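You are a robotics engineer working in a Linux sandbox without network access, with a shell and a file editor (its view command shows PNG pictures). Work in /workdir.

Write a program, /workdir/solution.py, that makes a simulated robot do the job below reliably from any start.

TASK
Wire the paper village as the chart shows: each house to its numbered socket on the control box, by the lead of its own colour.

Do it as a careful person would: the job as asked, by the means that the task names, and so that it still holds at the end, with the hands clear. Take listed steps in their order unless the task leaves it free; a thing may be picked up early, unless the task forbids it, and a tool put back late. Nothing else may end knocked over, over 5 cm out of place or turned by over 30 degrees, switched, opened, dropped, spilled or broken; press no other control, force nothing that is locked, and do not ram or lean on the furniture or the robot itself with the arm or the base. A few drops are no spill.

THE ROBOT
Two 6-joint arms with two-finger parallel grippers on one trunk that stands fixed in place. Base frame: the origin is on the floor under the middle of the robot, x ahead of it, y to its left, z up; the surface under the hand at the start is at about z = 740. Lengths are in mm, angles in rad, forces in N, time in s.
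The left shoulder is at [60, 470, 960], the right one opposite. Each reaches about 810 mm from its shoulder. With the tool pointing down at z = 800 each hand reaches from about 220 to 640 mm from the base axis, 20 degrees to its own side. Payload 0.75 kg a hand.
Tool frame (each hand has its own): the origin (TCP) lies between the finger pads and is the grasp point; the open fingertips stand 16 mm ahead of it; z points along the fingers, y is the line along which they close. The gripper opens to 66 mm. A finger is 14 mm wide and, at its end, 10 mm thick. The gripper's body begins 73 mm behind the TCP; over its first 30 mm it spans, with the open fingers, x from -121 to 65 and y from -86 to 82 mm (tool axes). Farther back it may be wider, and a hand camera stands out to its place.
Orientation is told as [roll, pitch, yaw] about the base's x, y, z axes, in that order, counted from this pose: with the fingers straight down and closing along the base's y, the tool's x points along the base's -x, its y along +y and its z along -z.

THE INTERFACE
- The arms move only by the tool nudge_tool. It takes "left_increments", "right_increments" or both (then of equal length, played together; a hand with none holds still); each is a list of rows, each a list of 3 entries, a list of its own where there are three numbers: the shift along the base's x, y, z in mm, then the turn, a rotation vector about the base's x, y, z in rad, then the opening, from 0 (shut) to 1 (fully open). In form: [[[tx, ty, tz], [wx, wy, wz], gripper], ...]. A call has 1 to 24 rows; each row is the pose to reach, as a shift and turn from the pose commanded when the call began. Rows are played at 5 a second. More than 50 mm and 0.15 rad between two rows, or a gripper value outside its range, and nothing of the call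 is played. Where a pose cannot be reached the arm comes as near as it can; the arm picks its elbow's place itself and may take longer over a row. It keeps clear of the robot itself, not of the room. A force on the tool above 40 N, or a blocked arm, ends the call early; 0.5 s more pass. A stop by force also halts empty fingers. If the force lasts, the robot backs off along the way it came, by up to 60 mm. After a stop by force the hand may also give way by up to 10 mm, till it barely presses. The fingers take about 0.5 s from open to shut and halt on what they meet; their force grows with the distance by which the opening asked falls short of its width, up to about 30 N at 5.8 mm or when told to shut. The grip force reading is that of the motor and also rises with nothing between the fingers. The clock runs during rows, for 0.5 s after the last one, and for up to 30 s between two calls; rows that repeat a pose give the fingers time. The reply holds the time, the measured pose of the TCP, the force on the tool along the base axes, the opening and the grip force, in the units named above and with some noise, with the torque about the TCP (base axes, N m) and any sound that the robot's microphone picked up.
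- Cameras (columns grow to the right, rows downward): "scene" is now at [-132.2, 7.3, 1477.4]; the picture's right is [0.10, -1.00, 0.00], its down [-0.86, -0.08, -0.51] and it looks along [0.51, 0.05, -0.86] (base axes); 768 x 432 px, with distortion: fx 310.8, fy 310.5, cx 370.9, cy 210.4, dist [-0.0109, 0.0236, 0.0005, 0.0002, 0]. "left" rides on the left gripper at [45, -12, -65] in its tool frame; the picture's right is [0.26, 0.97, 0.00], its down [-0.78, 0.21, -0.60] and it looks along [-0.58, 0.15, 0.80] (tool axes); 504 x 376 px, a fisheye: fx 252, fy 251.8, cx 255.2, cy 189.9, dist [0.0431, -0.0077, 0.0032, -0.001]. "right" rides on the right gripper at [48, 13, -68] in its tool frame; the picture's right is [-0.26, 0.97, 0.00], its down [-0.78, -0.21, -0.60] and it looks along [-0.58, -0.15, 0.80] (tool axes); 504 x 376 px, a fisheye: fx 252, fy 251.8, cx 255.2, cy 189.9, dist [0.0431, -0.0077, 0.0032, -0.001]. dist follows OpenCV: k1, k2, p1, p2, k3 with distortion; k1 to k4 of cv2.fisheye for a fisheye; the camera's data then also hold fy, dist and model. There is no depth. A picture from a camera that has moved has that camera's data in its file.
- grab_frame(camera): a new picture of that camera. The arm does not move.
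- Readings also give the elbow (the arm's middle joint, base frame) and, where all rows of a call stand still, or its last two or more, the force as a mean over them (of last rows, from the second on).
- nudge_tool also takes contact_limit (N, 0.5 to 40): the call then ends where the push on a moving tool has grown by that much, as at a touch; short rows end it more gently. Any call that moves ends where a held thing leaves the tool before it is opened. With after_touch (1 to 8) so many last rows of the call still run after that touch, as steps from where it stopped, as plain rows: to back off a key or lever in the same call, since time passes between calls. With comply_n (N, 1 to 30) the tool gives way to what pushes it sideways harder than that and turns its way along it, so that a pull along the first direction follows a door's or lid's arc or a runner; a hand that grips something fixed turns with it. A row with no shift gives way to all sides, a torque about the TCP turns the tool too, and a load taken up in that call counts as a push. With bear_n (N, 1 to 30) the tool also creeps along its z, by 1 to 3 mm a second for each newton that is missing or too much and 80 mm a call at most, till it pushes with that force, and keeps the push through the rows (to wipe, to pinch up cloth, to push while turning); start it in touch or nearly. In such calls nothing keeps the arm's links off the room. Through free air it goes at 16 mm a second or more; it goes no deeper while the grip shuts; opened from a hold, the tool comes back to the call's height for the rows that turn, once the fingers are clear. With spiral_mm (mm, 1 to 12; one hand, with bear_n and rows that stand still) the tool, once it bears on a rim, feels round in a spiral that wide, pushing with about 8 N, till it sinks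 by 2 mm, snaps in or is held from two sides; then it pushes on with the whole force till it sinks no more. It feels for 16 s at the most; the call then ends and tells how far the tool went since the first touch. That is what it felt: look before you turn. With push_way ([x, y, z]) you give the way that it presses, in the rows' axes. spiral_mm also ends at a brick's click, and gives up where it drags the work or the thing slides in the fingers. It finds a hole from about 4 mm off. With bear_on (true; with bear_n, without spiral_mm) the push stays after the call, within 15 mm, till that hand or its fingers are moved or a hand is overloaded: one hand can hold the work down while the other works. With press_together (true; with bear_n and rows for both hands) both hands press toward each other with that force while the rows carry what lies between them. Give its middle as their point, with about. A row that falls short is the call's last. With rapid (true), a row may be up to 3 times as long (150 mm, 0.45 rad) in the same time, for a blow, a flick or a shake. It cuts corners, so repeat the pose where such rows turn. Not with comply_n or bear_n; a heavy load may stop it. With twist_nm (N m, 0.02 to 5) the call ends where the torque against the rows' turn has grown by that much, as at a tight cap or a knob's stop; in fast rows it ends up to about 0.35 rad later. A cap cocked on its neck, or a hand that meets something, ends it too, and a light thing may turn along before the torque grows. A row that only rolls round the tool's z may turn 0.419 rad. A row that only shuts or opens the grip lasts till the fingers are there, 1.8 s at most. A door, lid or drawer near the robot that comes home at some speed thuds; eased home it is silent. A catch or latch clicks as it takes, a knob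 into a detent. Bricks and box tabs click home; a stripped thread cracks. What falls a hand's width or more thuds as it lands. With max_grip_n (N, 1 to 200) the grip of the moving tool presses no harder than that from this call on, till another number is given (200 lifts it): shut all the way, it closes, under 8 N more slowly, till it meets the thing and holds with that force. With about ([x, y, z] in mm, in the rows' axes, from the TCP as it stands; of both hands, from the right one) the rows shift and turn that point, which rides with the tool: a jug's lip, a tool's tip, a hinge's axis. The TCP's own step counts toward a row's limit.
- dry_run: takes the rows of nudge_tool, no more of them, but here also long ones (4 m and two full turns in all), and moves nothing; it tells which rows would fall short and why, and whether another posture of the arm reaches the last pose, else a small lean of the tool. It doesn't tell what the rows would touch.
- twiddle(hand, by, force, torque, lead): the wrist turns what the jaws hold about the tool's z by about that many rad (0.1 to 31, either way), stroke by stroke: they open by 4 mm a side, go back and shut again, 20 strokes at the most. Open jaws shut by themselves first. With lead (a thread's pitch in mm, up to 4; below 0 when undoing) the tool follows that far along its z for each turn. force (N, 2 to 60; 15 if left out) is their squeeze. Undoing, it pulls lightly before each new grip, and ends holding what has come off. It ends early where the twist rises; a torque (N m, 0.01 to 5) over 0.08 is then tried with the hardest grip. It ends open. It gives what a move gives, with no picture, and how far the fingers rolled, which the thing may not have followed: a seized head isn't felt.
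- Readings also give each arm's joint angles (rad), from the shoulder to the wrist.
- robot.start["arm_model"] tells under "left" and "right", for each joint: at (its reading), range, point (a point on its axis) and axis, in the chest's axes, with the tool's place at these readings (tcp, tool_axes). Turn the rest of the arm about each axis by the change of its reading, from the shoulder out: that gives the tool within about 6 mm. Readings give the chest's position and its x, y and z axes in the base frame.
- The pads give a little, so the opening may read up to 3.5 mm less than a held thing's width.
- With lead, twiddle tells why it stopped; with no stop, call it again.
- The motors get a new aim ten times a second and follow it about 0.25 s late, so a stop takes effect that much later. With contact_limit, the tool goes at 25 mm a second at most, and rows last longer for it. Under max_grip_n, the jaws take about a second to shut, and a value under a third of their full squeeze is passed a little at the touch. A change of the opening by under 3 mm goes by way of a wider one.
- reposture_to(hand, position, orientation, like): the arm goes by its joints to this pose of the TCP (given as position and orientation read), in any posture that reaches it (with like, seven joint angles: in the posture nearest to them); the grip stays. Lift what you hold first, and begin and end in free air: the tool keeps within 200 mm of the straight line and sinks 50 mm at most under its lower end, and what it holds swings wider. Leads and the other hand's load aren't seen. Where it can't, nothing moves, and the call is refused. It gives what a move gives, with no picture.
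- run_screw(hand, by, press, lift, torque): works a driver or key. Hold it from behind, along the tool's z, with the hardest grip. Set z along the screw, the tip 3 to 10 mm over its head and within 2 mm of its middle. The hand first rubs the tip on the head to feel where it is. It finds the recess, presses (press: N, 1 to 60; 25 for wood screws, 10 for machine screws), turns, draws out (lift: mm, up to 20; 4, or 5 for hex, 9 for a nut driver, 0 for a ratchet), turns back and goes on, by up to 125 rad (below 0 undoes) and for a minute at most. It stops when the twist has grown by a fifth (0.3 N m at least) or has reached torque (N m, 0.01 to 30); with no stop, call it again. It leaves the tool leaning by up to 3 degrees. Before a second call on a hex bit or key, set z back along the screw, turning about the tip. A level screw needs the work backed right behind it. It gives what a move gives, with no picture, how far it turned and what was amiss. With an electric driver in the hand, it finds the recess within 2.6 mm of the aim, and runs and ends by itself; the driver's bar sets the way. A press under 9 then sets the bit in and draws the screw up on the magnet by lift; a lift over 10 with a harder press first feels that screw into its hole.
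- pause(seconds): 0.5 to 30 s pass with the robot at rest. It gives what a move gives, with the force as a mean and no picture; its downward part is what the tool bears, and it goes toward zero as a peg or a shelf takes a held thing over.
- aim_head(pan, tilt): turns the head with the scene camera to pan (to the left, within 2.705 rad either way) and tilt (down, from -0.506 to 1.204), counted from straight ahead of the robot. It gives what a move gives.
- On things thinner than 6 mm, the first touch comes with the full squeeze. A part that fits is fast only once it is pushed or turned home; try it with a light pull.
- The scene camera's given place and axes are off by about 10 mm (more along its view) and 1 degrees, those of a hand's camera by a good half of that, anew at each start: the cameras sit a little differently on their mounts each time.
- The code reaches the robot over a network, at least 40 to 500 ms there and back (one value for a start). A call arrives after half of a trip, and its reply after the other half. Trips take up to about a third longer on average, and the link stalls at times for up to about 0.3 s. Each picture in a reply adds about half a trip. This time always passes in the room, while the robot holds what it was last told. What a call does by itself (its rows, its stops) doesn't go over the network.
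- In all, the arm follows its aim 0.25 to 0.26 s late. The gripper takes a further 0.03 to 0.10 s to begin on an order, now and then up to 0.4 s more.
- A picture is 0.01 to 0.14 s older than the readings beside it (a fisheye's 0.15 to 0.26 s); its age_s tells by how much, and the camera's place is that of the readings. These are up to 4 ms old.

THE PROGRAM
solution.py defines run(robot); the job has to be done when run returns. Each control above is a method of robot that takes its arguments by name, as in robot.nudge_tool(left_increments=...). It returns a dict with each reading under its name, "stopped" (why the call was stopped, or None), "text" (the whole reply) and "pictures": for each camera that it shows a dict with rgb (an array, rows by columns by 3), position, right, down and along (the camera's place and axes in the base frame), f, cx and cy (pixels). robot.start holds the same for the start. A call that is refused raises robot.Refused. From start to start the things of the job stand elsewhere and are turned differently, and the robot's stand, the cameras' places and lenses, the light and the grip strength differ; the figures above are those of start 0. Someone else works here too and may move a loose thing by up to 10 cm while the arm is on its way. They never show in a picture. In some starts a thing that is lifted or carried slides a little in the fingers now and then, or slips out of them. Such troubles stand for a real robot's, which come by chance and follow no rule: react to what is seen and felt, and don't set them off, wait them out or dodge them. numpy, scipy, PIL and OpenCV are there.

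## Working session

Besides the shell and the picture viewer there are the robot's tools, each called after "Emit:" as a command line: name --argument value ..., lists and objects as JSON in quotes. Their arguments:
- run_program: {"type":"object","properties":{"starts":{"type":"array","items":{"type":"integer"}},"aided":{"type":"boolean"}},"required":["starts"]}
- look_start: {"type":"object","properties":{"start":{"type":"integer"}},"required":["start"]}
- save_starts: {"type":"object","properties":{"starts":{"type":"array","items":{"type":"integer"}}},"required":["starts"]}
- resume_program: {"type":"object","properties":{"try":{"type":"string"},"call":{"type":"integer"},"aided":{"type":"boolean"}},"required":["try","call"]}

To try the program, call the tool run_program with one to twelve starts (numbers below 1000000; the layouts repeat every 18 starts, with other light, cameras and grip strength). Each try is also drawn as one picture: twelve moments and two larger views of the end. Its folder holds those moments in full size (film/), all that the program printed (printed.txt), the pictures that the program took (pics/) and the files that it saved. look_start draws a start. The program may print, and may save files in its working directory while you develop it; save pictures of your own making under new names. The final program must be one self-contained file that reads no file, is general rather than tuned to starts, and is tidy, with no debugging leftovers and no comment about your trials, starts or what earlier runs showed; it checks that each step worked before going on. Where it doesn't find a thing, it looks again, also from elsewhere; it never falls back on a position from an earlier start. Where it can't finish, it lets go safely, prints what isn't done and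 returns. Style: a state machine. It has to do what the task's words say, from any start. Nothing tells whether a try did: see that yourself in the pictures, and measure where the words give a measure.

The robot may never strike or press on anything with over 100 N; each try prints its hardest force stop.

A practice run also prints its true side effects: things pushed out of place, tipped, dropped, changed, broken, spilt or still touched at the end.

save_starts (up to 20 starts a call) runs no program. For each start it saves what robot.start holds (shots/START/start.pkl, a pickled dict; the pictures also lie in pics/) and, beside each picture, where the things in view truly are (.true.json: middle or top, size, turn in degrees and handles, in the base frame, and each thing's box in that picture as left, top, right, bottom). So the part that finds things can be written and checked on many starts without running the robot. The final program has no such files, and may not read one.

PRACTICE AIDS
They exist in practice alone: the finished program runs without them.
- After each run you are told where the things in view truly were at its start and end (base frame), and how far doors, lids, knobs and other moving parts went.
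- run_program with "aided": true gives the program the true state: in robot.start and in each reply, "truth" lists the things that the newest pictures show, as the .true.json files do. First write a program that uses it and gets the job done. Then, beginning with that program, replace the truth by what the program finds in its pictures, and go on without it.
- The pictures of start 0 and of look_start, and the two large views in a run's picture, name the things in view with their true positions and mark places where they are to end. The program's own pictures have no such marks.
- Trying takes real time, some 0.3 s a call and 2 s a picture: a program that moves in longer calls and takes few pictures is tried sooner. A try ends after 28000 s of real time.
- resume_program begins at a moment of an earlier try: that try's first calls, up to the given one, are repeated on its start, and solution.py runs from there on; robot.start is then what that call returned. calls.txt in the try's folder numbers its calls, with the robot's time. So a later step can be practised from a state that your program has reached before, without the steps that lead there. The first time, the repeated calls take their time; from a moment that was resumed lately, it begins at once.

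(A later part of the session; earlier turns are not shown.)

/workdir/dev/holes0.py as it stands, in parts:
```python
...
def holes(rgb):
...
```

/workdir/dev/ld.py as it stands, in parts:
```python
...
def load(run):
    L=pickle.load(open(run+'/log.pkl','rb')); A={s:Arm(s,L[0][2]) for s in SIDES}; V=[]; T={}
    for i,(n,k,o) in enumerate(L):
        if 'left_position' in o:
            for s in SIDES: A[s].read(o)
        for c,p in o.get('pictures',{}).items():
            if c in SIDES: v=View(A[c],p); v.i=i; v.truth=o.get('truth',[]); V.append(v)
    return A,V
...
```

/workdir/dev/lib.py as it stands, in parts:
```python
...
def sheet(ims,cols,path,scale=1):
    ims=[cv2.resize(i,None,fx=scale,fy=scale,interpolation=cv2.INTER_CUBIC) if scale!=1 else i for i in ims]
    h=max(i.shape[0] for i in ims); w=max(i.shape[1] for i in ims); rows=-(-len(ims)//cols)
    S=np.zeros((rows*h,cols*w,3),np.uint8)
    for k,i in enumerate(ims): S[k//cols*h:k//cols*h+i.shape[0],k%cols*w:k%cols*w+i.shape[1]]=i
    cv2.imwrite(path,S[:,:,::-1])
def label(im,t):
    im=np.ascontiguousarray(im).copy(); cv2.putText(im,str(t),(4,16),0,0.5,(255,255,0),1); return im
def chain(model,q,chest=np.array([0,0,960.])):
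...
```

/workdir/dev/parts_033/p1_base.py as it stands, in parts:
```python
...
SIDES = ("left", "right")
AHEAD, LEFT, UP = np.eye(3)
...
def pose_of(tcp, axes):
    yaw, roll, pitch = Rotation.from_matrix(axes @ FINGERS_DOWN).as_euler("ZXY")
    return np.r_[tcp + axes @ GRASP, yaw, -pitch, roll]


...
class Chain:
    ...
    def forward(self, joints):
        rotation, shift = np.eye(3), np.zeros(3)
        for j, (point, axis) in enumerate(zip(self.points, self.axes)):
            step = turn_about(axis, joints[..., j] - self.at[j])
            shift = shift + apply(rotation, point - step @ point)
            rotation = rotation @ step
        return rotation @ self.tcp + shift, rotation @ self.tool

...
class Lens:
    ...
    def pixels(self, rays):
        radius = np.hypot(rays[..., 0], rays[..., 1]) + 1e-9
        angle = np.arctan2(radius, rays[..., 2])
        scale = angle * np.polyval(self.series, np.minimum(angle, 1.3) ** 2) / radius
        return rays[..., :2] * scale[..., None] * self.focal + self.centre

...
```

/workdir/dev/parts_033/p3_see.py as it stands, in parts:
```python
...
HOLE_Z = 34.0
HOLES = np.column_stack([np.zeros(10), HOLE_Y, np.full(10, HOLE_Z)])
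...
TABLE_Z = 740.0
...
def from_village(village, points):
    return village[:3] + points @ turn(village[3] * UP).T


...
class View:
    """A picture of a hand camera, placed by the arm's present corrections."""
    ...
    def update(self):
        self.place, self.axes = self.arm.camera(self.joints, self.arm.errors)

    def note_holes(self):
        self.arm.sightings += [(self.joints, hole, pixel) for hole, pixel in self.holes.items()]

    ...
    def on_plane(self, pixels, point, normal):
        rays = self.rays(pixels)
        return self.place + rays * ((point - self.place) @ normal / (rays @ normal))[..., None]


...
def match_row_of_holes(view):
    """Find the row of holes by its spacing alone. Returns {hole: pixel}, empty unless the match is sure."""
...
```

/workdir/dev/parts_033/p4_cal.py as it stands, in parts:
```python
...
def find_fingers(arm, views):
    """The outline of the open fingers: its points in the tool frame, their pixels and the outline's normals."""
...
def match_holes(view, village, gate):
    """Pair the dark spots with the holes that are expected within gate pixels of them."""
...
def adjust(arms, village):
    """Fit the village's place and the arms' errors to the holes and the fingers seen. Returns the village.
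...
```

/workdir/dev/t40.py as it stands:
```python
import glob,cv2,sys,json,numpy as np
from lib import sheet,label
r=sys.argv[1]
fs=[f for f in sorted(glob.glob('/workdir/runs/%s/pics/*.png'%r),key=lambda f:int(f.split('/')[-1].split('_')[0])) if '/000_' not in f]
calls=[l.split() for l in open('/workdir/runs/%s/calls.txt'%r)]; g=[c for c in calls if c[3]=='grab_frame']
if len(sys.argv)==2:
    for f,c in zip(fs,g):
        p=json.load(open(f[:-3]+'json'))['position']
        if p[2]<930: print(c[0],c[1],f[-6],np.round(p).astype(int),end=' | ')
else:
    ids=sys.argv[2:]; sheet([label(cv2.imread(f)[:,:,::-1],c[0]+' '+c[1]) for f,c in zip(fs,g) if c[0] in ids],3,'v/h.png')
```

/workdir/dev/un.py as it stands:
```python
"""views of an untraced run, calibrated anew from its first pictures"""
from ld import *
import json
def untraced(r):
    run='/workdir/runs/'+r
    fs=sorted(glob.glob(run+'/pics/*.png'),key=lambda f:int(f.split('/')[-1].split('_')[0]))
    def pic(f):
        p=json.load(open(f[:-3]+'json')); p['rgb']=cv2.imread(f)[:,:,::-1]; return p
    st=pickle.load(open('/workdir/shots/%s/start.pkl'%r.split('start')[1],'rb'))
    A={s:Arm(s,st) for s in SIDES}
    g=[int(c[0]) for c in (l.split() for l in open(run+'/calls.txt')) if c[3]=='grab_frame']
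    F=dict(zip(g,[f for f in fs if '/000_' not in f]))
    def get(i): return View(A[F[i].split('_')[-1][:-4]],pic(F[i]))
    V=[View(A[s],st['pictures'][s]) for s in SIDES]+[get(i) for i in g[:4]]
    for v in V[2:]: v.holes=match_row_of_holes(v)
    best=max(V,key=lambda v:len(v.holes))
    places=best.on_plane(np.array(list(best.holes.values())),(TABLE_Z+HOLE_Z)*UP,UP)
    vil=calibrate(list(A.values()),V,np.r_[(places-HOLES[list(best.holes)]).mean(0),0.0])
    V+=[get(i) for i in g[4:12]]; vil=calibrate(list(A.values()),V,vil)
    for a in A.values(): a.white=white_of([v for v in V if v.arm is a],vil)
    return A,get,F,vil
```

```bash
cd /workdir/dev; cat > t64.py <<'EOF'
from un import *
import sys
r=sys.argv[1]
A,get,F,vil=untraced(r)
g=sorted(F)[:12]
for a in A.values(): a.errors=np.zeros(12)
ims=[]
for i in g:
    v=get(i); h=match_row_of_holes(v)
    print(i,v.arm.side,len(v.spots),{int(k):np.round(p).astype(int).tolist() for k,p in h.items()})
    if v.arm.side==sys.argv[2]:
        im=v.rgb.astype(np.uint8).copy()
        for s in v.spots: cv2.circle(im,(int(s[0]),int(s[1])),7,(255,0,255),1)
        for k,p in h.items(): cv2.putText(im,str(k),(int(p[0]),int(p[1])-9),0,0.5,(0,255,255),1)
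        ims.append(label(im,str(i)))
sheet(ims,3,'v/h.png')
EOF
python t64.py 035_start112 right; head -30 ../runs/035_start112/calls.txt | tr '\n' '|'
```

```text
2 left 11 {}
3 right 6 {}
5 left 20 {0: [391, 147], 1: [310, 115], 2: [229, 89], 3: [194, 79], 4: [160, 72], 5: [127, 65], 6: [98, 60], 7: [37, 52]}
6 right 20 {2: [483, 49], 3: [460, 49], 4: [434, 50], 5: [404, 52], 6: [372, 55], 7: [284, 70], 8: [177, 98], 9: [98, 128]}
8 left 8 {}
9 right 9 {}
11 left 14 {}
12 right 6 {}
14 left 12 {}
15 right 5 {}
17 left 15 {}
18 right 9 {}
1 3.0 s nudge_tool|2 3.3 s grab_frame|3 3.8 s grab_frame|4 5.7 s nudge_tool|5 5.9 s grab_frame|6 6.4 s grab_frame|7 15.1 s nudge_tool|8 15.4 s grab_frame|9 15.8 s grab_frame|10 20.8 s nudge_tool|11 21.0 s grab_frame|12 21.4 s grab_frame|13 25.2 s nudge_tool|14 25.5 s grab_frame|15 25.9 s grab_frame|16 31.6 s nudge_tool|17 31.8 s grab_frame|18 32.2 s grab_frame|19 44.4 s nudge_tool|20 44.6 s grab_frame|21 46.9 s grab_frame|22 53.8 s nudge_tool|23 54.0 s grab_frame|24 55.5 s grab_frame|25 61.2 s nudge_tool|26 61.4 s grab_frame|27 63.2 s grab_frame|28 69.8 s nudge_tool|29 70.1 s grab_frame|30 71.4 s grab_frame|
```

View /workdir/dev/v/h.png

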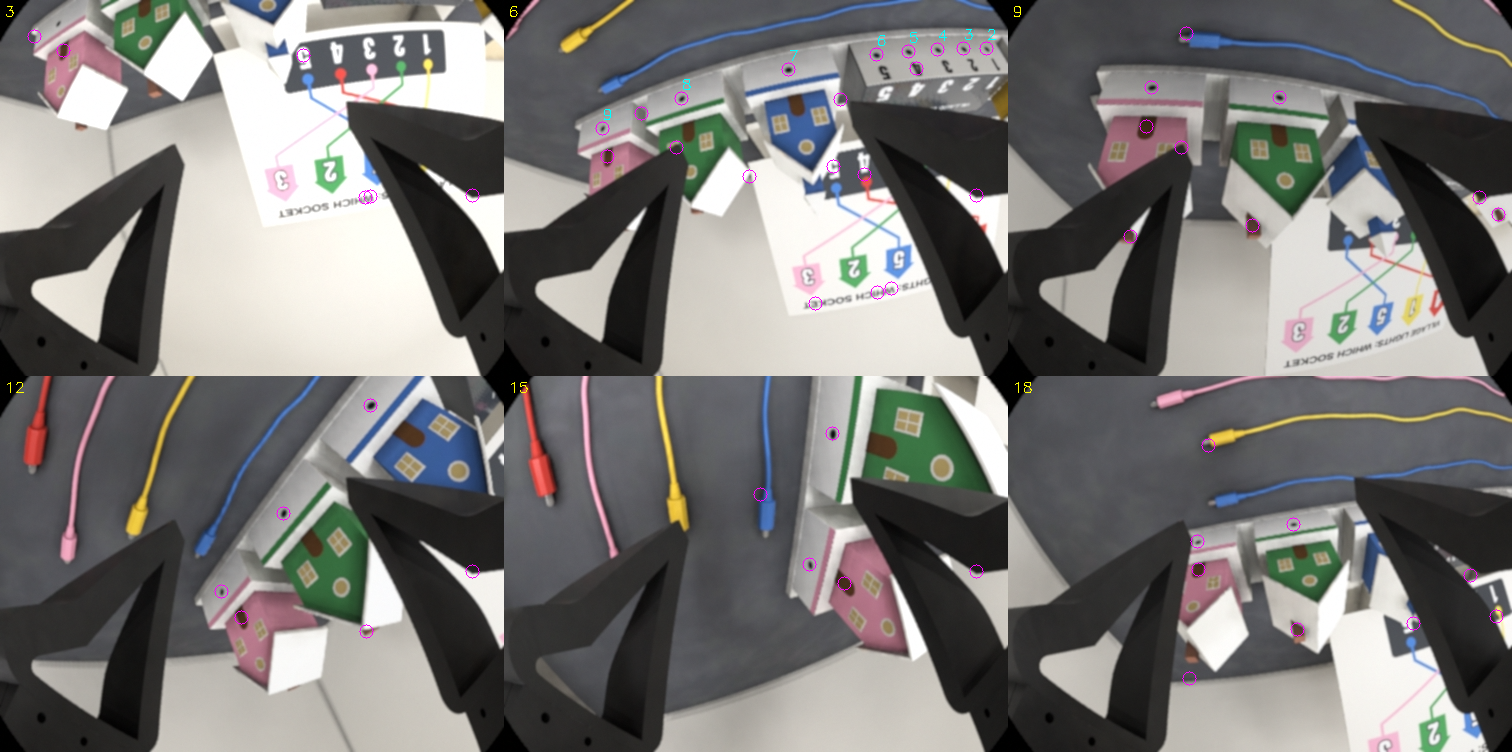

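```bash
cd /workdir/dev; cat > t65.py <<'EOF'
from un import *
import sys
r=sys.argv[1]
A,get,F,vil=untraced(r)
g=sorted(F)[:12]
st=pickle.load(open('/workdir/shots/%s/start.pkl'%r.split('start')[1],'rb'))
for a in A.values(): a.errors=np.zeros(12); a.white=np.ones(3)
V=[View(A[s],st['pictures'][s]) for s in SIDES]+[get(i) for i in g[:4]]
for v in V[2:]: v.holes=match_row_of_holes(v)
best=max(V,key=lambda v:len(v.holes))
places=best.on_plane(np.array(list(best.holes.values())),(TABLE_Z+HOLE_Z)*UP,UP)
village=np.r_[(places-HOLES[list(best.holes)]).mean(0),0.0]
print(village)
arms=list(A.values())
def show(): 
    print('  vil',village*[1,1,1,57.3])
    for a in arms: print('  ',a.side,len(a.sightings),np.round(a.errors*np.r_[[57.3]*6,1,1,1,[57.3]*3],1))
    for v in V:
        if v.holes: print('     ',v.arm.side,{int(k):round(float(np.linalg.norm(v.pixels(from_village(village,HOLES[k]))-p)),1) for k,p in v.holes.items()})
def cal():
  global village
  for arm in arms: arm.fingers=find_fingers(arm,V)
  for gate in (None,40,20,8):
    for arm in arms: arm.sightings=[]
    for view in V:
        if gate: view.holes=match_holes(view,village,gate)
        view.note_holes()
    village=adjust(arms,village)
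    for view in V: view.update()
    print(gate); show()
cal()
V+=[get(i) for i in g[4:12]]
print('second'); cal()
EOF
python t65.py 035_start112
```

```text
[487.2  11.9 740.    0. ]
None
  vil [470.9   7.1 740.   -0.3]
   left 8 [-0.4 -0.2  0.4  1.1 -1.   1.4  7.  -2.3 -2.  -0.2  0.  -0.2]
   right 8 [ -0.6   0.    0.8   0.4   0.4  -0.3 -10.   -5.8  -4.1   0.1  -0.6   0.1]
      left {0: 0.0, 1: 0.0, 2: 0.0, 3: 0.0, 4: 0.0, 5: 0.1, 6: 0.0, 7: 0.0}
      right {2: 0.0, 3: 0.1, 4: 0.0, 5: 0.0, 6: 0.0, 7: 0.1, 8: 0.0, 9: 0.0}
40
  vil [463.2   1.  740.   -0.2]
   left 12 [ 1.   0.5 -1.1  1.7  0.9  2.2  6.6 -1.2 -2.7  0.2  0.6  0.2]
   right 9 [  4.3   0.5   7.1 -11.3   1.7  15.6  -9.9  -5.7  -4.    0.1  -0.7   0.1]
      left {2: 2.6, 4: 0.6, 6: 2.1}
      left {0: 1.1}
      right {9: 0.4}
      left {0: 0.2, 1: 0.1, 2: 0.1, 3: 0.0, 4: 0.0, 5: 0.0, 6: 0.1, 7: 0.1}
      right {2: 0.0, 3: 0.1, 4: 0.0, 5: 0.1, 6: 0.0, 7: 0.0, 8: 0.0, 9: 0.1}
20
  vil [463.2   1.  740.   -0.2]
   left 12 [ 1.   0.5 -1.1  1.7  0.9  2.2  6.6 -1.2 -2.7  0.2  0.6  0.2]
   right 9 [  4.3   0.5   7.1 -11.3   1.7  15.6  -9.9  -5.7  -4.    0.1  -0.7   0.1]
      left {2: 2.6, 4: 0.6, 6: 2.1}
      left {0: 1.1}
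      right {9: 0.4}
      left {0: 0.2, 1: 0.1, 2: 0.1, 3: 0.0, 4: 0.0, 5: 0.0, 6: 0.1, 7: 0.1}
      right {2: 0.0, 3: 0.1, 4: 0.0, 5: 0.1, 6: 0.0, 7: 0.0, 8: 0.0, 9: 0.1}
8
  vil [463.2   1.  740.   -0.2]
   left 12 [ 1.   0.5 -1.1  1.7  0.9  2.2  6.6 -1.2 -2.7  0.2  0.6  0.2]
   right 9 [  4.3   0.5   7.1 -11.3   1.7  15.6  -9.9  -5.7  -4.    0.1  -0.7   0.1]
      left {2: 2.6, 4: 0.6, 6: 2.1}
      left {0: 1.1}
      right {9: 0.4}
      left {0: 0.2, 1: 0.1, 2: 0.1, 3: 0.0, 4: 0.0, 5: 0.0, 6: 0.1, 7: 0.1}
      right {2: 0.0, 3: 0.1, 4: 0.0, 5: 0.1, 6: 0.0, 7: 0.0, 8: 0.0, 9: 0.1}
second
None
  vil [463.2   1.1 740.   -0.2]
   left 12 [ 1.   0.5 -1.1  1.7  0.9  2.2  6.5 -1.2 -2.7  0.2  0.6  0.2]
   right 9 [  4.3   0.5   7.1 -11.4   1.7  15.6 -10.   -5.7  -4.1   0.1  -0.7   0.1]
      left {2: 2.6, 4: 0.6, 6: 2.1}
      left {0: 1.1}
      right {9: 0.4}
      left {0: 0.2, 1: 0.1, 2: 0.1, 3: 0.0, 4: 0.0, 5: 0.0, 6: 0.1, 7: 0.1}
      right {2: 0.0, 3: 0.1, 4: 0.0, 5: 0.1, 6: 0.0, 7: 0.0, 8: 0.0, 9: 0.1}
40
  vil [456.  -10.3 740.   -2.2]
   left 23 [ 1.8  0.7 -1.4  1.9  0.   0.9  7.  -2.2 -2.2 -0.2  0.1 -0.1]
   right 13 [  7.2   0.1   7.7 -12.    6.5  18.5 -14.1  -5.3  -6.9   0.3   3.2   0.2]
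      left {2: 5.3, 4: 5.4, 6: 6.2}
      left {0: 1.2}
      right {9: 0.5}
      left {0: 0.8, 1: 0.4, 2: 0.7, 3: 0.7, 4: 0.7, 5: 0.6, 6: 0.4, 7: 0.3}
      right {2: 1.7, 3: 1.1, 4: 0.4, 5: 0.3, 6: 1.1, 7: 2.7, 8: 4.5, 9: 5.9}
      left {0: 1.0, 1: 0.6}
      right {9: 27.0}
      left {0: 0.4, 1: 0.2, 2: 0.4, 3: 0.6, 4: 0.7}
      right {8: 31.9, 9: 21.9}
      left {1: 2.0}
      left {0: 0.4, 4: 0.4, 5: 0.5}
      right {7: 0.4}
20
  vil [463.6 -10.8 740.   -1.4]
   left 23 [ 1.3  1.6 -2.8  1.9  0.6  1.1  7.  -1.7 -2.4 -0.   0.2  0. ]
   right 10 [  7.1   1.5   7.4 -11.9   6.4  20.  -10.5  -6.5  -4.5  -0.3  -0.1  -0.1]
      left {2: 3.4, 4: 3.3, 6: 4.4}
      left {0: 1.1}
      right {9: 5.5}
      left {0: 0.9, 1: 0.5, 2: 0.7, 3: 0.8, 4: 0.8, 5: 0.8, 6: 0.8, 7: 0.7}
      right {2: 1.1, 3: 0.6, 4: 0.3, 5: 0.5, 6: 0.9, 7: 0.7, 8: 2.4, 9: 4.9}
      left {0: 1.9, 1: 1.2}
      left {0: 0.2, 1: 0.2, 2: 0.5, 3: 0.7, 4: 0.9}
      left {1: 3.3}
      left {0: 0.3, 4: 0.6, 5: 0.6}
      right {7: 0.1}
8
  vil [463.6 -10.8 740.   -1.4]
   left 23 [ 1.3  1.6 -2.8  1.9  0.6  1.1  7.  -1.7 -2.4 -0.   0.2  0. ]
   right 10 [  7.1   1.5   7.4 -11.9   6.4  20.  -10.5  -6.5  -4.5  -0.3  -0.1  -0.1]
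      left {2: 3.4, 4: 3.3, 6: 4.4}
      left {0: 1.1}
      right {9: 5.5}
      left {0: 0.9, 1: 0.5, 2: 0.7, 3: 0.8, 4: 0.8, 5: 0.8, 6: 0.8, 7: 0.7}
      right {2: 1.1, 3: 0.6, 4: 0.3, 5: 0.5, 6: 0.9, 7: 0.7, 8: 2.4, 9: 4.9}
      left {0: 1.9, 1: 1.2}
      left {0: 0.2, 1: 0.2, 2: 0.5, 3: 0.7, 4: 0.9}
      left {1: 3.3}
      left {0: 0.3, 4: 0.6, 5: 0.6}
      right {7: 0.1}
```

```bash
cd /workdir/dev; python t65.py 035_start102 | tail -17; python t40.py 035_start102 | cut -c1-2600; head -c 900 ../runs/035_start102/printed.txt
```

```text
8
  vil [465.9 -87.9 740.    0.3]
   left 18 [-0.5 -0.7  0.7  1.8  0.8 -2.4  6.3  0.8 -3.7  0.4  0.4 -0. ]
   right 21 [-0.5 -0.1 -0.   2.2  0.6 -2.4  4.5 -0.3 -5.9  0.1 -0.5 -0.2]
      left {2: 7.4}
      right {5: 0.2, 7: 0.0}
      right {8: 0.3}
      left {0: 0.1, 1: 0.1, 2: 0.2, 3: 0.2, 4: 0.2, 5: 0.2, 6: 0.2}
      right {1: 0.3, 2: 0.2, 3: 0.1, 4: 0.0, 5: 0.1, 6: 0.1, 7: 0.1, 8: 0.1, 9: 0.1}
      left {0: 0.4, 1: 0.5}
      right {8: 0.2, 9: 0.1}
      left {0: 0.4, 1: 0.1, 2: 0.2, 3: 0.3, 4: 0.4}
      right {7: 0.3, 8: 0.3, 9: 0.3}
      left {0: 0.2, 1: 0.8}
      right {8: 0.2, 9: 0.1}
      left {0: 0.1}
      right {8: 0.1, 9: 0.0}
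5 6.1 f [271  88 929] | 6 6.7 h [ 272 -150  930] | 8 16.5 f [278 126 900] | 9 16.9 h [ 283 -418  908] | 11 22.4 f [298  -7 876] | 12 22.8 h [ 300 -282  882] | 14 26.8 f [323  46 881] | 15 27.2 h [ 330 -338  883] | 33 85.7 h [ 346 -169  862] | 48 130.1 h [368  23 835] | 55 140.1 h [366  28 841] | 58 148.1 h [ 348 -145  825] | 65 159.7 h [ 364 -144  861] | 72 175.4 h [ 388 -307  841] | 77 183.2 h [ 395 -308  847] | 80 190.9 h [ 346 -234  821] | 87 202.7 h [ 365 -233  859] | 96 227.8 h [ 352 -409  829] | 109 245.1 h [ 352 -415  863] | 112 251.1 h [ 354 -417  864] | 115 256.9 h [ 355 -418  872] | 118 262.7 h [ 359 -422  905] | 136 299.9 h [ 400 -130  846] | 141 307.7 h [ 396 -123  848] | 144 312.1 h [ 358 -132  912] | 150 319.0 h [ 351 -139  897] | 156 325.5 h [ 354 -144  893] | 162 331.9 h [ 356 -150  890] | 168 338.5 h [ 358 -154  886] | 174 344.8 h [ 359 -157  883] | 185 360.4 h [ 355 -176  920] | 188 366.5 h [ 357 -177  921] | 191 372.0 h [ 358 -184  921] | 194 378.1 h [ 358 -185  921] | 197 384.0 h [ 357 -180  907] | 210 402.2 h [ 372 -101  853] | 213 407.7 h [ 365 -102  862] | 216 412.9 h [ 355 -102  883] | 219 418.1 h [ 354 -103  913] | 222 423.8 h [355 -97 905] | 235 441.2 h [358 -83 873] | 238 446.6 h [357 -85 903] | 241 451.5 h [360 -87 923] | 244 457.2 h [361 -88 923] | 247 465.6 h [ 390 -113  922] | 367 667.8 h [297  -2 844] | 372 675.4 h [305   1 841] | 375 679.8 h [311 -26 918] | 385 698.7 h [304 -56 924] | 388 703.6 h [306 -70 921] | 415 745.1 h [ 319 -103  929] | 418 750.6 h [ 317 -107  927] | 421 755.9 h [ 317 -110  929] | 424 762.1 h [ 318 -108  926] | 438 779.2 h [328 -92 927] | 441 783.9 h [331 -97 925] | 444 788.5 h [ 328 -102  923] | 447 793.1 h [ 329 -105  923] | 450 799.4 h [ 330 -104  921] | 550 958.8 h [ 360 -286  864] | 682 1133.0 h [ 402 -203  899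] | 707 1173.6 h [ 291 -179  872] | 730 1213.3 h [ 294 -195  867] | 898 1434.1 h [ 398 -194  864] | 922 1473.0 h [ 287 -222  890] | 1008 1593.0 h [ 428 -354  866] | 1049 1653.7 h [ 420 -338  864] | 1089 1713.7 h [ 404 -321  878] | 1114 1751.2 h [ 292 -290  865] | 1229 1905.2 h [ 336 -222  865] | 1283 1980.8 h [ 311 -218  896] | 1334 2055.8 h [ 400 -207  888] | 1366 2118.2 h [ 358 -420  835] | 1382 2156.4 h [ 328 -409  867] | 1437 2273.5 f [278 -35 838] | 1442 2281.7 f [288 -38 840] | 1445 2287.3 f [347  50 824] | 1452 2299.1 f [366  50 857] | 1454 2301.3 f [344  49 921] | 1458 2308.3 f [231 -66 847] | 1464 2317.6 f [236 -66 840] | 1467 2324.3 f [341 -37 821] | 1474 2336.1 f [355 -38 852] | 1476 2338.3 f [324 -41 909] | 1528 2422.2 h [229 -37 857] | 1534 2430.9 h [236 -28 857] | 1537 2435.
houses: red yellow blue green pink - sockets 1 to 5: yellow green pink red blue
red lead: plug not gripped
yellow lead: no plug where it can be picked up
red lead: plug didn't go in
red lead: plug not gripped
red lead: plug not gripped
red lead: cable not gripped
red lead: cable not gripped
hindered: row 1 steps farther than a row can; nothing moved
red lead: cable not gripped
yellow lead: no plug where it can be picked up
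hindered: row 1 steps farther than a row can; nothing moved
pink lead: plug not gripped
pink lead: plug not gripped
pink lead: cable not gripped
pink lead: cable not gripped
hindered: stopped in row 19 (left hand): the arm was blocked (hand on the other arm); the commanded pose is now the measured one
yellow lead: cable not gripped
hindered: row 1 steps farther than a row can; nothing moved
blue lead: plug not gripped
hindered: row 1 steps farther than a row can; nothi
```

View /workdir/runs/035_start102/film.png

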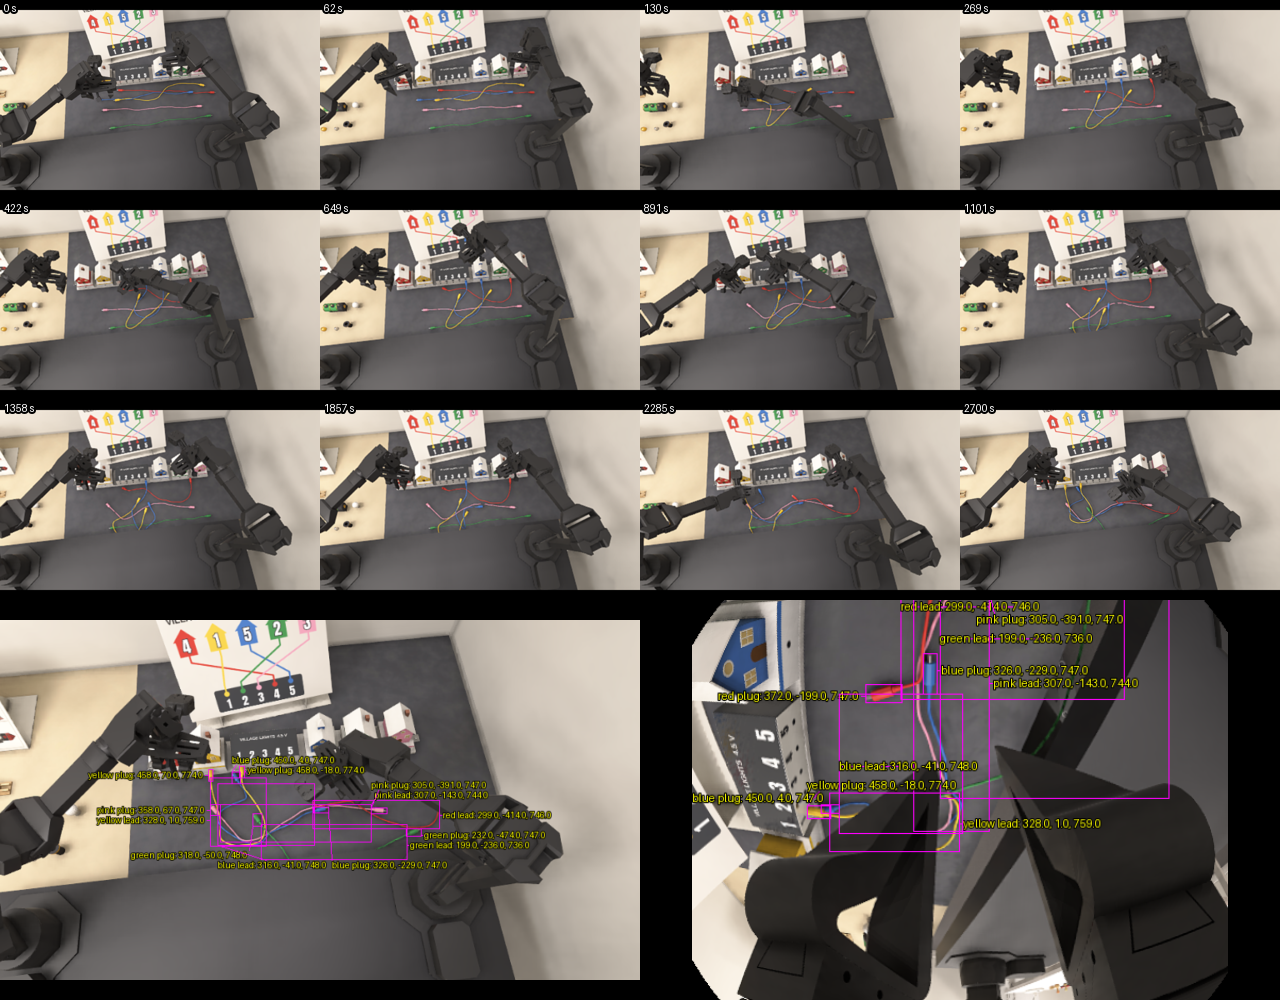

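```bash
cd /workdir/dev; cat > t66.py <<'EOF'
from un import *
import sys
r=sys.argv[1]
A,get,F,vil=untraced(r)
arms=list(A.values())
for i in map(int,sys.argv[2:]):
    v=get(i); a=v.arm
    v.holes=match_holes(v,vil,12); v.note_holes()
    before={int(k):np.round(v.pixels(from_village(vil,HOLES[k]))-p,1).tolist() for k,p in v.holes.items()}
    if v.holes: vil=adjust(arms,vil); v.update()
    print(i,a.side,before,'\n      ',vil*[1,1,1,57.3],np.round(a.errors*np.r_[[57.3]*6,1,1,1,[57.3]*3],1))
EOF
python t66.py 035_start102 33 48 58 72 80 96 109 112 115 118 136 144 150 156 162; python t40.py 035_start102 80 87 96 109 112 115 118 136 144
```

```text
33 right {6: [-1.5, -0.3], 8: [-0.7, -0.1], 9: [-0.3, -0.1]} 
       [466.6 -87.7 740.    0.2] [-0.5  0.1 -0.2  2.1  0.7 -2.2  4.5 -0.4 -5.8  0.1 -0.6 -0.2]
48 right {1: [-0.9, 0.4]} 
       [466.3 -87.7 740.    0.3] [-0.5  0.1 -0.2  2.1  0.7 -2.3  4.6 -0.4 -5.9  0.1 -0.6 -0.2]
58 right {2: [0.1, 0.0], 3: [-0.0, 0.0], 4: [0.8, 2.1], 6: [-0.4, 0.3], 8: [0.2, 0.1]} 
       [466.4 -87.7 740.    0.2] [-0.5  0.  -0.1  2.1  0.7 -2.3  4.5 -0.4 -5.9  0.1 -0.6 -0.2]
72 right {8: [-0.5, -0.7]} 
       [466.2 -87.6 740.    0.3] [-0.5  0.1 -0.2  2.2  0.7 -2.3  4.6 -0.4 -5.9  0.1 -0.6 -0.2]
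80 right {5: [-0.7, 0.1], 7: [-1.2, 0.1], 9: [0.2, -0.1]} 
       [466.5 -87.6 740.    0.3] [-0.5  0.1 -0.2  2.2  0.7 -2.3  4.6 -0.6 -5.9  0.1 -0.6 -0.3]
96 right {9: [0.5, -0.1]} 
       [466.3 -87.7 740.    0.3] [-0.5  0.1 -0.2  2.2  0.7 -2.3  4.6 -0.4 -5.9  0.1 -0.6 -0.2]
109 right {8: [1.5, 0.9], 9: [1.4, 0.8]} 
       [465.7 -88.  740.    0.3] [-0.5  0.  -0.1  2.1  0.8 -2.2  4.6 -0.5 -6.   0.1 -0.6 -0.3]
112 right {8: [0.5, 0.1], 9: [0.2, 0.2]} 
       [465.7 -88.1 740.    0.3] [-0.4  0.  -0.1  2.2  0.8 -2.1  4.6 -0.5 -6.   0.1 -0.6 -0.3]
115 right {8: [-2.6, 11.1], 9: [0.7, 11.5]} 
       [466.5 -88.2 740.   -0. ] [-0.5 -0.  -0.1  2.3  0.6 -2.3  4.5  0.1 -5.4  0.3 -0.7 -0.1]
118 right {8: [-1.0, 7.9], 9: [0.6, 8.1]} 
       [467.  -88.2 740.   -0.2] [-0.6 -0.  -0.   2.4  0.5 -2.4  4.6  0.6 -4.9  0.6 -0.9  0.1]
136 right {3: [-7.3, 6.7], 4: [-8.1, 8.3]} 
       [463.5 -88.9 740.    0.4] [-0.6 -0.3  0.2  2.7  0.4 -2.9  4.4  0.4 -5.4  0.6 -0.6 -0. ]
144 right {3: [1.9, 2.9], 4: [2.1, 3.0], 5: [2.4, 3.0]} 
       [464.4 -88.5 740.    0.3] [-0.6 -0.1 -0.   2.9  0.3 -3.2  4.7  1.1 -4.6  0.8 -1.1  0.3]
150 right {4: [0.6, 2.0], 5: [0.6, 2.2]} 
       [464.3 -88.5 740.    0.4] [-0.6 -0.1 -0.1  2.9  0.3 -3.3  4.7  1.2 -4.6  0.8 -1.1  0.3]
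156 right {4: [0.5, 1.6], 5: [0.3, 1.8]} 
       [464.3 -88.5 740.    0.4] [-0.6 -0.1 -0.1  2.9  0.3 -3.4  4.8  1.3 -4.5  0.9 -1.2  0.3]
162 right {4: [0.2, 1.2], 5: [0.1, 1.3]} 
       [464.3 -88.5 740.    0.4] [-0.6 -0.1 -0.1  3.   0.2 -3.4  4.8  1.4 -4.5  0.9 -1.2  0.4]
```

View /workdir/dev/v/h.png

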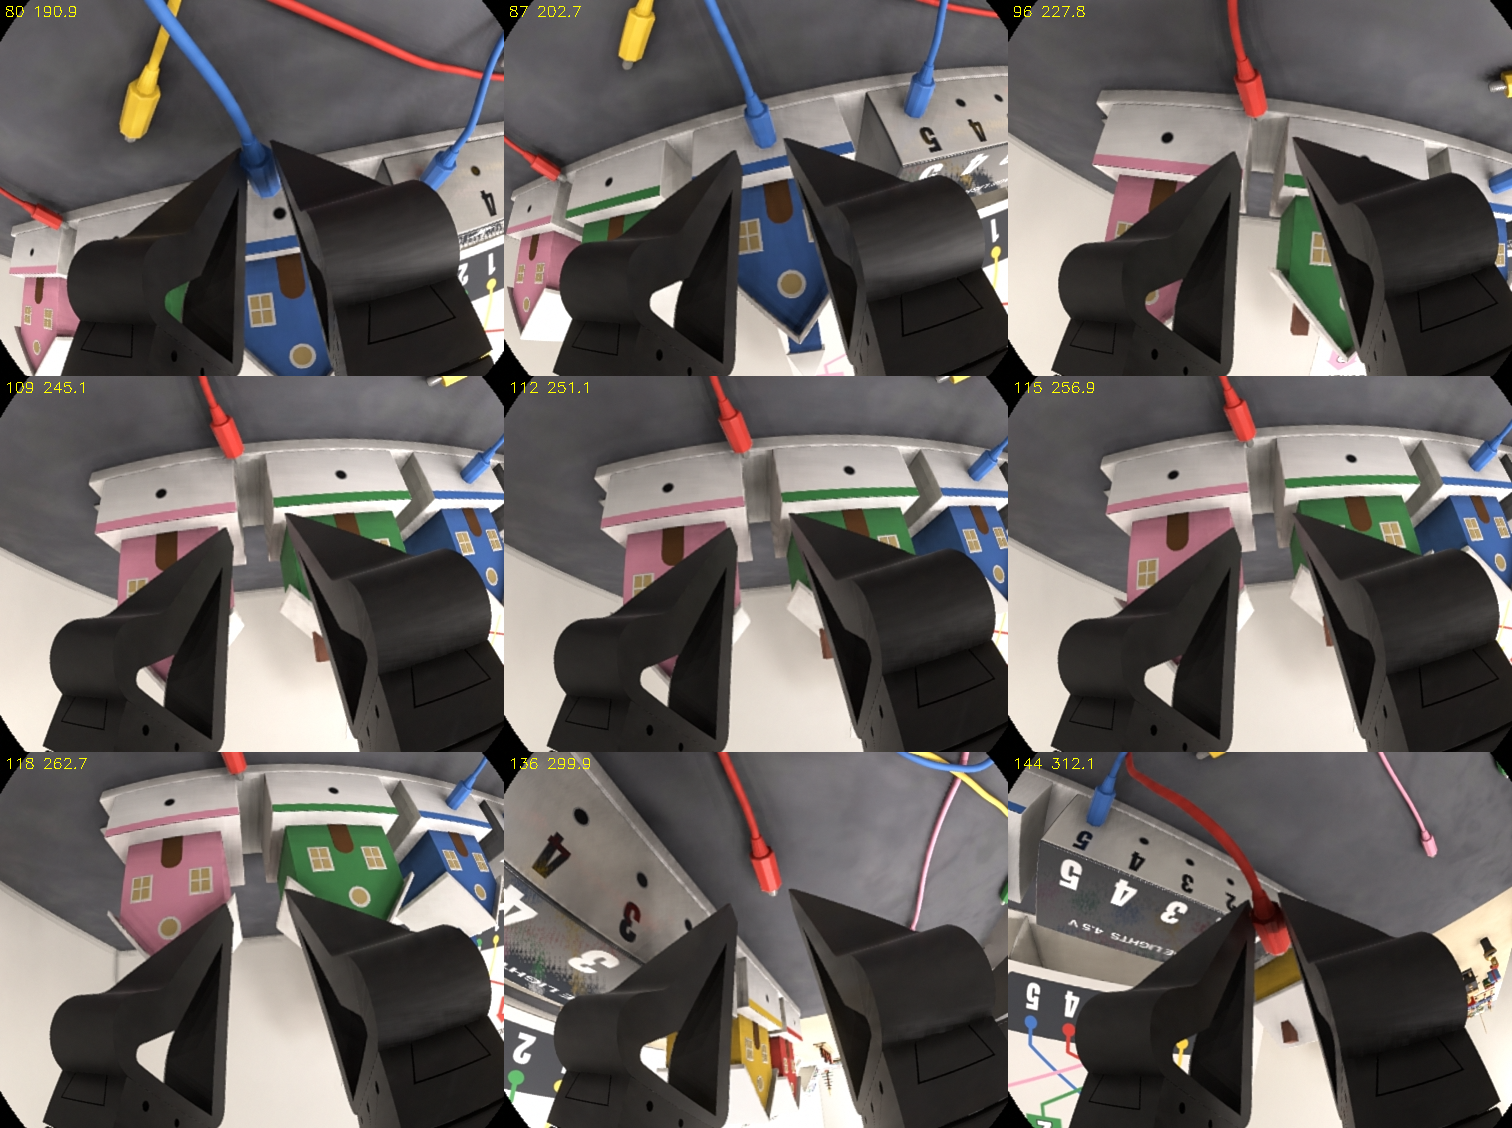

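```bash
cd /workdir/dev; sed -n 88,122p ../runs/035_start102/calls.txt | tr '\n' '|'; echo; python - <<'EOF'
from un import *
A,get,F,vil=untraced('035_start102')
np.set_printoptions(precision=2)
a=A['right']; print(a.chain.range.T)
for i in sorted(F):
    if 80<=i<=165:
        v=get(i)
        if v.arm is a: print(i,v.joints,np.round(pose_of(*a.chain.forward(v.joints+a.errors[:6]))*[1,1,1,57.3,57.3,57.3]))
EOF
cat parts/p7_room.py
```

```text
88 206.6 s nudge_tool|89 206.9 s grab_frame|90 208.2 s grab_frame|91 214.8 s nudge_tool|92 215.1 s grab_frame|93 216.0 s grab_frame|94 222.7 s nudge_tool|95 227.5 s nudge_tool|96 227.8 s grab_frame|97 230.6 s nudge_tool|98 231.6 s nudge_tool|99 232.6 s nudge_tool|100 233.6 s nudge_tool|101 234.9 s nudge_tool|102 235.9 s nudge_tool|103 236.9 s nudge_tool|104 238.3 s nudge_tool|105 240.2 s nudge_tool|106 241.2 s nudge_tool|107 243.1 s nudge_tool|108 243.4 s grab_frame|109 245.1 s grab_frame|110 249.2 s nudge_tool|111 249.6 s grab_frame|112 251.1 s grab_frame|113 255.1 s nudge_tool|114 255.3 s grab_frame|115 256.9 s grab_frame|116 261.1 s nudge_tool|117 261.4 s grab_frame|118 262.7 s grab_frame|119 267.5 s nudge_tool|120 269.0 s nudge_tool|121 269.3 s grab_frame|122 271.9 s nudge_tool|
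[[-3.05 -1.82  0.03 -3.05 -1.83 -3.05]
 [ 3.05  1.22  3.11  3.05  2.2   3.05]]
80 [ 0.69  0.43  2.1  -0.89  0.35  1.48] [ 425. -249.  771.    1.   26.   -0.]
87 [ 0.66  0.36  2.04 -0.67  0.44  1.22] [ 442. -247.  809.    0.   26.    0.]
90 [ 0.36 -0.06  1.71 -0.01  1.67  0.14] [ 341. -360. 1033.   14.  -11.    1.]
93 [0.15 0.19 1.59 0.05 1.61 0.35] [ 409. -402.  978.  -10.  -15.    0.]
96 [ 0.28  0.26  2.44 -2.29  0.26  2.16] [ 440. -412.  796.   16.   35.  -15.]
109 [ 0.16  0.13  2.43 -2.98  0.01  2.93] [ 440. -415.  826.   11.   35.   -2.]
112 [ 0.15  0.13  2.42 -2.9   0.01  2.83] [ 442. -417.  828.   11.   35.   -2.]
115 [ 0.14  0.1   2.42  0.28  0.02 -0.36] [ 439. -417.  834.   12.   34.   -2.]
118 [ 0.13  0.    2.39  0.1   0.12 -0.2 ] [ 444. -419.  869.   12.   36.   -3.]
121 [ 0.11 -0.09  2.35  0.09  0.23 -0.19] [ 448. -424.  905.   12.   37.   -2.]
124 [ 0.11 -0.33  2.36  0.07  0.43 -0.18] [ 415. -426.  965.   12.   39.   -2.]
127 [ 0.09 -0.32  2.35  0.09  0.47 -0.19] [ 413. -430.  961.   12.   37.   -2.]
130 [ 0.09 -0.31  2.33  0.08  0.51 -0.19] [ 413. -430.  961.   12.   35.   -1.]
133 [ 0.08 -0.3   2.32  0.09  0.53 -0.19] [ 414. -430.  960.   12.   34.   -1.]
136 [ 0.77  0.7   1.46  0.3   0.74 -0.88] [420. -61. 789.  84.  20.   0.]
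141 [ 0.79  0.7   1.44  0.28  0.76 -0.85] [416. -54. 790.  84.  19.   0.]
144 [ 0.82  0.47  1.62  0.08  0.7  -0.19] [408. -80. 856.  56.  21.   1.]
150 [ 0.81  0.47  1.68  0.08  0.63 -0.08] [406. -92. 840.  49.  20.   3.]
156 [ 0.8   0.47  1.7   0.08  0.61 -0.08] [410. -97. 837.  48.  21.   3.]
162 [ 0.79  0.47  1.72  0.08  0.59 -0.08] [ 413. -104.  833.   47.   21.    3.]


# ---------------------------------------------------------------- room to move

STAND_BLOCKS = [[[-300, -900, 0], [172, 900, 835]], [[-300, -900, 0], [900, -625, 2000]],
                [[0, 400, 0], [130, 540, 1010]], [[0, -540, 0], [130, -400, 1010]]]
VILLAGE_BLOCKS = ([[[-3, -450, 0], [130, 340, 12]], [[0, -425, 0], [110, 315, 52]], [[0, -102, 0], [110, 102, 66]],
                   [[36, -176, 0], [66, -144, 170]], [[-300, 490, 0], [300, 900, 70]]]
                  + [[[8, y - 46, 0], [100, y + 46, 147]] for y in HOLE_Y[HOUSES]]
                  + [[[45, y - 20, 0], [85, y + 20, 170]] for y in HOLE_Y[HOUSES]])
HAND_BODY = np.vstack([grid([-22, 30], np.linspace(-84, 84, 9), [-73, -103]),
                       grid([50, 67], [-28, 28], [-70, -88]),
                       grid([-40, 0, 40], [-40, 40], [-150, -200]),
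                       grid([-55, -120], [-21, 21], [-110]), grid([-97], [-21, 21], [-98])])
BODY_MARGIN = 5.0


def hand_points(opening):
    """Points on the hand's surface in the tool frame, and the margin that each is given."""
    fingers = [[sx * (7 + 0.3 * back), sy * (opening / 2 + 9 + 0.3 * back), 16 - back]
               for back in (0, 10, 20, 32, 50) for sx in (-1, 1) for sy in (-1, 1)]
    return np.vstack([fingers, HAND_BODY]), np.r_[np.zeros(len(fingers)), np.full(len(HAND_BODY), BODY_MARGIN)]


def distance_to(blocks, points):
    x, y, z = np.moveaxis(points, -1, 0)
    return np.min([np.maximum(np.maximum(np.maximum(x0 - x, x - x1), np.maximum(y0 - y, y - y1)),
                              np.maximum(z0 - z, z - z1)) for (x0, y0, z0), (x1, y1, z1) in blocks], axis=0)


class Room:
    """What the hands have to keep clear of: the village with its seated plugs, the table and the robot's stand."""

    def __init__(self, village, seated):
        self.village = village
        self.blocks = VILLAGE_BLOCKS + [[HOLES[hole] - [44, 9, 9], HOLES[hole] + [0, 9, 9]] for hole in seated]

    def clearance(self, poses, opening):
        tcp, tool = frame_of(poses)
        points, margins = hand_points(opening)
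        points = tcp[..., None, :] + points @ transposed(tool)
        distance = np.minimum(distance_to(self.blocks, to_village(self.village, points)),
                              distance_to(STAND_BLOCKS, points))
        over_table = np.where(margins > 0, points[..., 2] - TABLE_Z - 10, np.inf)
        return (np.minimum(distance, over_table) - margins).min(-1)

    def allows(self, arm, poses, opening, margin=0.0):
        return arm.reaches(poses) & (self.clearance(poses, opening) > margin)

    def way(self, arm, goal):
        """The corners of the best way from the hand's pose to the goal, over the leads; None if there is none."""
        start, goal = arm.pose(), arm.unwound(goal)
        opening = max(arm.opening, arm.width)
        middle = self.village[0] - TABLE_DEPTH / 2
        allowed = min(0, self.clearance(start, opening), max(self.clearance(goal, opening), -BODY_MARGIN)) - 2
        close_by = np.linalg.norm((goal - start)[:2]) < 40 and abs(goal[3] - start[3]) < 0.45
        heights = (0, 860, 950) if close_by else (860, 900, 950)
        best, least = None, np.inf
        for height, pull_start, pull_goal in product(heights, (0, 0.3, 0.7), (0, 0.3, 0.7)):
            corners = [np.r_[end[0] + pull * (middle - end[0]), end[1], max(end[2], height), end[3:]]
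                       for end, pull in ((start, pull_start), (goal, pull_goal))]
            poses = route([start, *corners, goal], 15)
            clearance = self.clearance(poses, opening)
            cost = len(poses) + 0.3 * np.maximum(25 - clearance, 0).sum() + 20 * (~arm.reaches(poses)).sum()
            if clearance.min() > allowed and cost < least:
                best, least = [*corners, goal], cost
        return best


# ---------------------------------------------------------------- poses for picking and plugging

PICK_OPENING = 24.0
HOVER = 45.0
LIFT = 80.0
DRAW_DEPTHS = np.array([90.0, 130.0, 170.0, 210.0])
PLUG_STANCES = np.radians(grid(np.arange(5, 36, 5), np.arange(-20, 21, 5)))
CABLE_STANCES = np.radians([[5, 0], [20, 0], [5, -10], [5, 10]])
ROLLS = np.radians([0, -5, 5, -10, 10, -15, 15, -20, 20, -25, 25, -30, 30])
DETOUR_COST = 20.0


def pick_pose(centre, yaw, stance, above):
    """The pose with the fingers astride a lying plug, so many mm above where their tips meet the table.

    A stance is the lean and the roll of the hand.
    """
    yaw, lean, roll = np.broadcast_arrays(yaw, stance[..., 0], stance[..., 1])
    depth = (5 * np.cos(lean) + 7 * np.sin(lean)) * np.cos(roll) + 13 * np.abs(np.sin(roll))
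    rise = depth - (LYING_Z - TABLE_Z) + above
    upward = UP - np.tan(roll)[..., None] * heading(yaw + np.pi / 2)
    point = centre - BEHIND_CENTRE * heading(yaw) + rise[..., None] * upward
    return np.concatenate([point, np.stack([yaw, lean, roll], -1)], -1)


def can_pick(room, arm, centre, yaw, stance, margin=0.0):
    return np.all([room.allows(arm, pick_pose(centre, yaw, stance, above), PICK_OPENING, margin)
                   for above in (0, HOVER / 2, HOVER)], axis=0)


def plug_pose(village, hole, held_at, lean, roll, offset):
    """The pose that brings the held plug in line with the hole, this far from its seat in the village's axes."""
    pose = np.r_[from_village(village, HOLES[hole] - [PLUG_HALF, 0, 0] + offset), village[3], lean, roll]
    return shifted(pose, frame_of(pose)[1] @ (GRASP - held_at))


def roll_for(room, arm, hole, held_at, lean):
    """The least roll with which the arm can seat the plug, or None."""
    poses = np.array([[plug_pose(room.village, hole, held_at, lean, roll, [-gap, 0, 0]) for gap in (2, 30)]
                      for roll in ROLLS])
    possible = room.allows(arm, poses, 14).all(1)
    return ROLLS[possible.argmax()] if possible.any() else None


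def usual_roll(room, arm, hole, lean):
    return roll_for(room, arm, hole, Hold(lean).centre, lean)


def room_for_fingers(table, colour, centres, yaws):
    """The least distance from where the fingers and the plug would be to a lead of another colour."""
    along, across = grid([-10, -3, 4], [-13, -6, 0, 6, 13]).T[..., None]
    yaws = np.asarray(yaws)[..., None]
    points = centres[..., None, :] + along * heading(yaws) + across * heading(yaws + np.pi / 2)
    return table.room_at(colour, points).min(-1)


def crowding(table, colour, points, yaws):
    """The cost of gripping a cable here, where another lead could be caught: the more so before a seated plug."""
    to_seat = cdist(points, table.seats).min(1, initial=np.inf)
    return 2 * np.maximum(9 - room_for_fingers(table, colour, points, yaws), 0) + np.maximum(75 - to_seat, 0)


class Pick:
    """The best way for one arm to pick up a plug for a hole: straight to it, or only to a better place."""

    def __init__(self, room, arm, plug, hole, margin=0.0):
        self.arm, self.plug, self.hole, self.colour = arm, plug, hole, plug.colour
        leans, rolls = np.degrees(PLUG_STANCES.T)
        costs = ((leans - 25) / 10) ** 2 + (rolls / 8) ** 2
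        costs[~can_pick(room, arm, plug.centre, plug.yaw, PLUG_STANCES, margin)] = np.inf
        detours = np.full(len(costs), DETOUR_COST)
        for lean in np.unique(leans[np.isfinite(costs)]):
            roll = usual_roll(room, arm, hole, np.radians(lean))
            if roll is not None:
                detours[leans == lean] = (np.degrees(roll) / 12) ** 2
        best = (costs + detours).argmin()
        self.stance, self.cost = PLUG_STANCES[best], costs[best] + detours[best]

    def pose(self, above):
        return pick_pose(self.plug.centre, self.plug.yaw, self.stance, above)


class Nudge:
    """The best way for one arm to grip a plug that sits in its hole, so as to push it home."""

    def __init__(self, room, arm, colour, hole, gap):
        self.arm, self.colour, self.hole, self.gap = arm, colour, hole, gap
        self.cost, self.lean = np.inf, None
        for lean in np.radians([25, 30, 20, 35, 15, 40]):
            roll = usual_roll(room, arm, hole, lean)
            if roll is not None and abs(roll) < self.cost:
                self.cost, self.lean = abs(roll), lean


def draws(village, points, plugs, anchors):
    """Places to take each point of a cable to, and their costs.

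    The plugs, trailing behind, should come well into the open, and a seated end must be left slack.
    """
    lengths = lengths_along(points, np.vstack([plugs, anchors]))[..., None]
    targets = points[:, None] * LEFT + grid(village[0] - DRAW_DEPTHS, np.arange(-180, 181, 60), [LYING_Z])
    costs = np.linalg.norm(targets - points[:, None], axis=2) / 100
    for plug, length in zip(plugs, lengths):
        drawn = np.maximum(np.linalg.norm(targets + LIFT * UP - plug, axis=2) - length, 0)
        ends = to_village(village, plug + drawn[..., None] * unit(targets - plug))
        astray = ((ends[..., 0] + TABLE_DEPTH / 2) / 35) ** 2 + np.maximum(abs(ends[..., 1] - MIDDLE_Y) - 330, 0) / 20
        costs += (astray + np.maximum(60 - drawn, 0) / 6 + ((length - 110) / 80) ** 2) / len(plugs)
    for anchor, length in zip(anchors, lengths[len(plugs):]):
        slack = np.minimum(length, LEAD_LENGTH - lengths[0]) - 20
        for places in (points[:, None], targets):
            costs += np.maximum(np.linalg.norm(places + LIFT * UP - anchor, axis=2) - slack, 0) / 2
    return targets, costs


class Tug:
    """The best way for one arm to draw plugs that can't be picked up into the open by their cable."""

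    def __init__(self, room, arm, table, colour, cable, plugs, anchors, shunned):
        self.arm, self.colour, self.cost = arm, colour, np.inf
        points, yaws, doubts = cable
        targets, costs = draws(room.village, points, plugs, anchors)
        yaws = np.array([yaws, yaws + np.pi])
        grips = crowding(table, colour, points, yaws) + (points[:, 2] - LYING_Z) / 25 + 5 * doubts
        grips += 8 * (cdist(points, shunned) < 25).sum(1)
        totals = []
        for extra, stance in enumerate(CABLE_STANCES):
            twist = np.abs(arm.solve(pick_pose(points, yaws, stance, 0))[0][..., 5] - arm.joints[5])
            possible = can_pick(room, arm, points, yaws, stance, 3.0)
            totals.append(costs + np.where(possible, grips + 2 * extra + 0.3 * twist, np.inf)[..., None])
        totals = np.array(totals)
        best_first = np.argsort(totals, axis=None)[:min(np.isfinite(totals).sum(), 500)]
        for stance, way, point, target in zip(*np.unravel_index(best_first, totals.shape)):
            self.stance, self.yaw = CABLE_STANCES[stance], yaws[way, point]
            self.point, self.target = points[point], targets[point, target]
            if room.allows(arm, route(self.path(), 25), PICK_OPENING).all():
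                self.cost = totals[stance, way, point, target]
                break

    def pose(self, above):
        return pick_pose(self.point, self.yaw, self.stance, above)

    def path(self):
        top = self.pose(max(LIFT + LYING_Z - self.point[2], 30))
        return [top, *(pick_pose(self.target, self.yaw, self.stance, above) for above in (LIFT, 28))]
```

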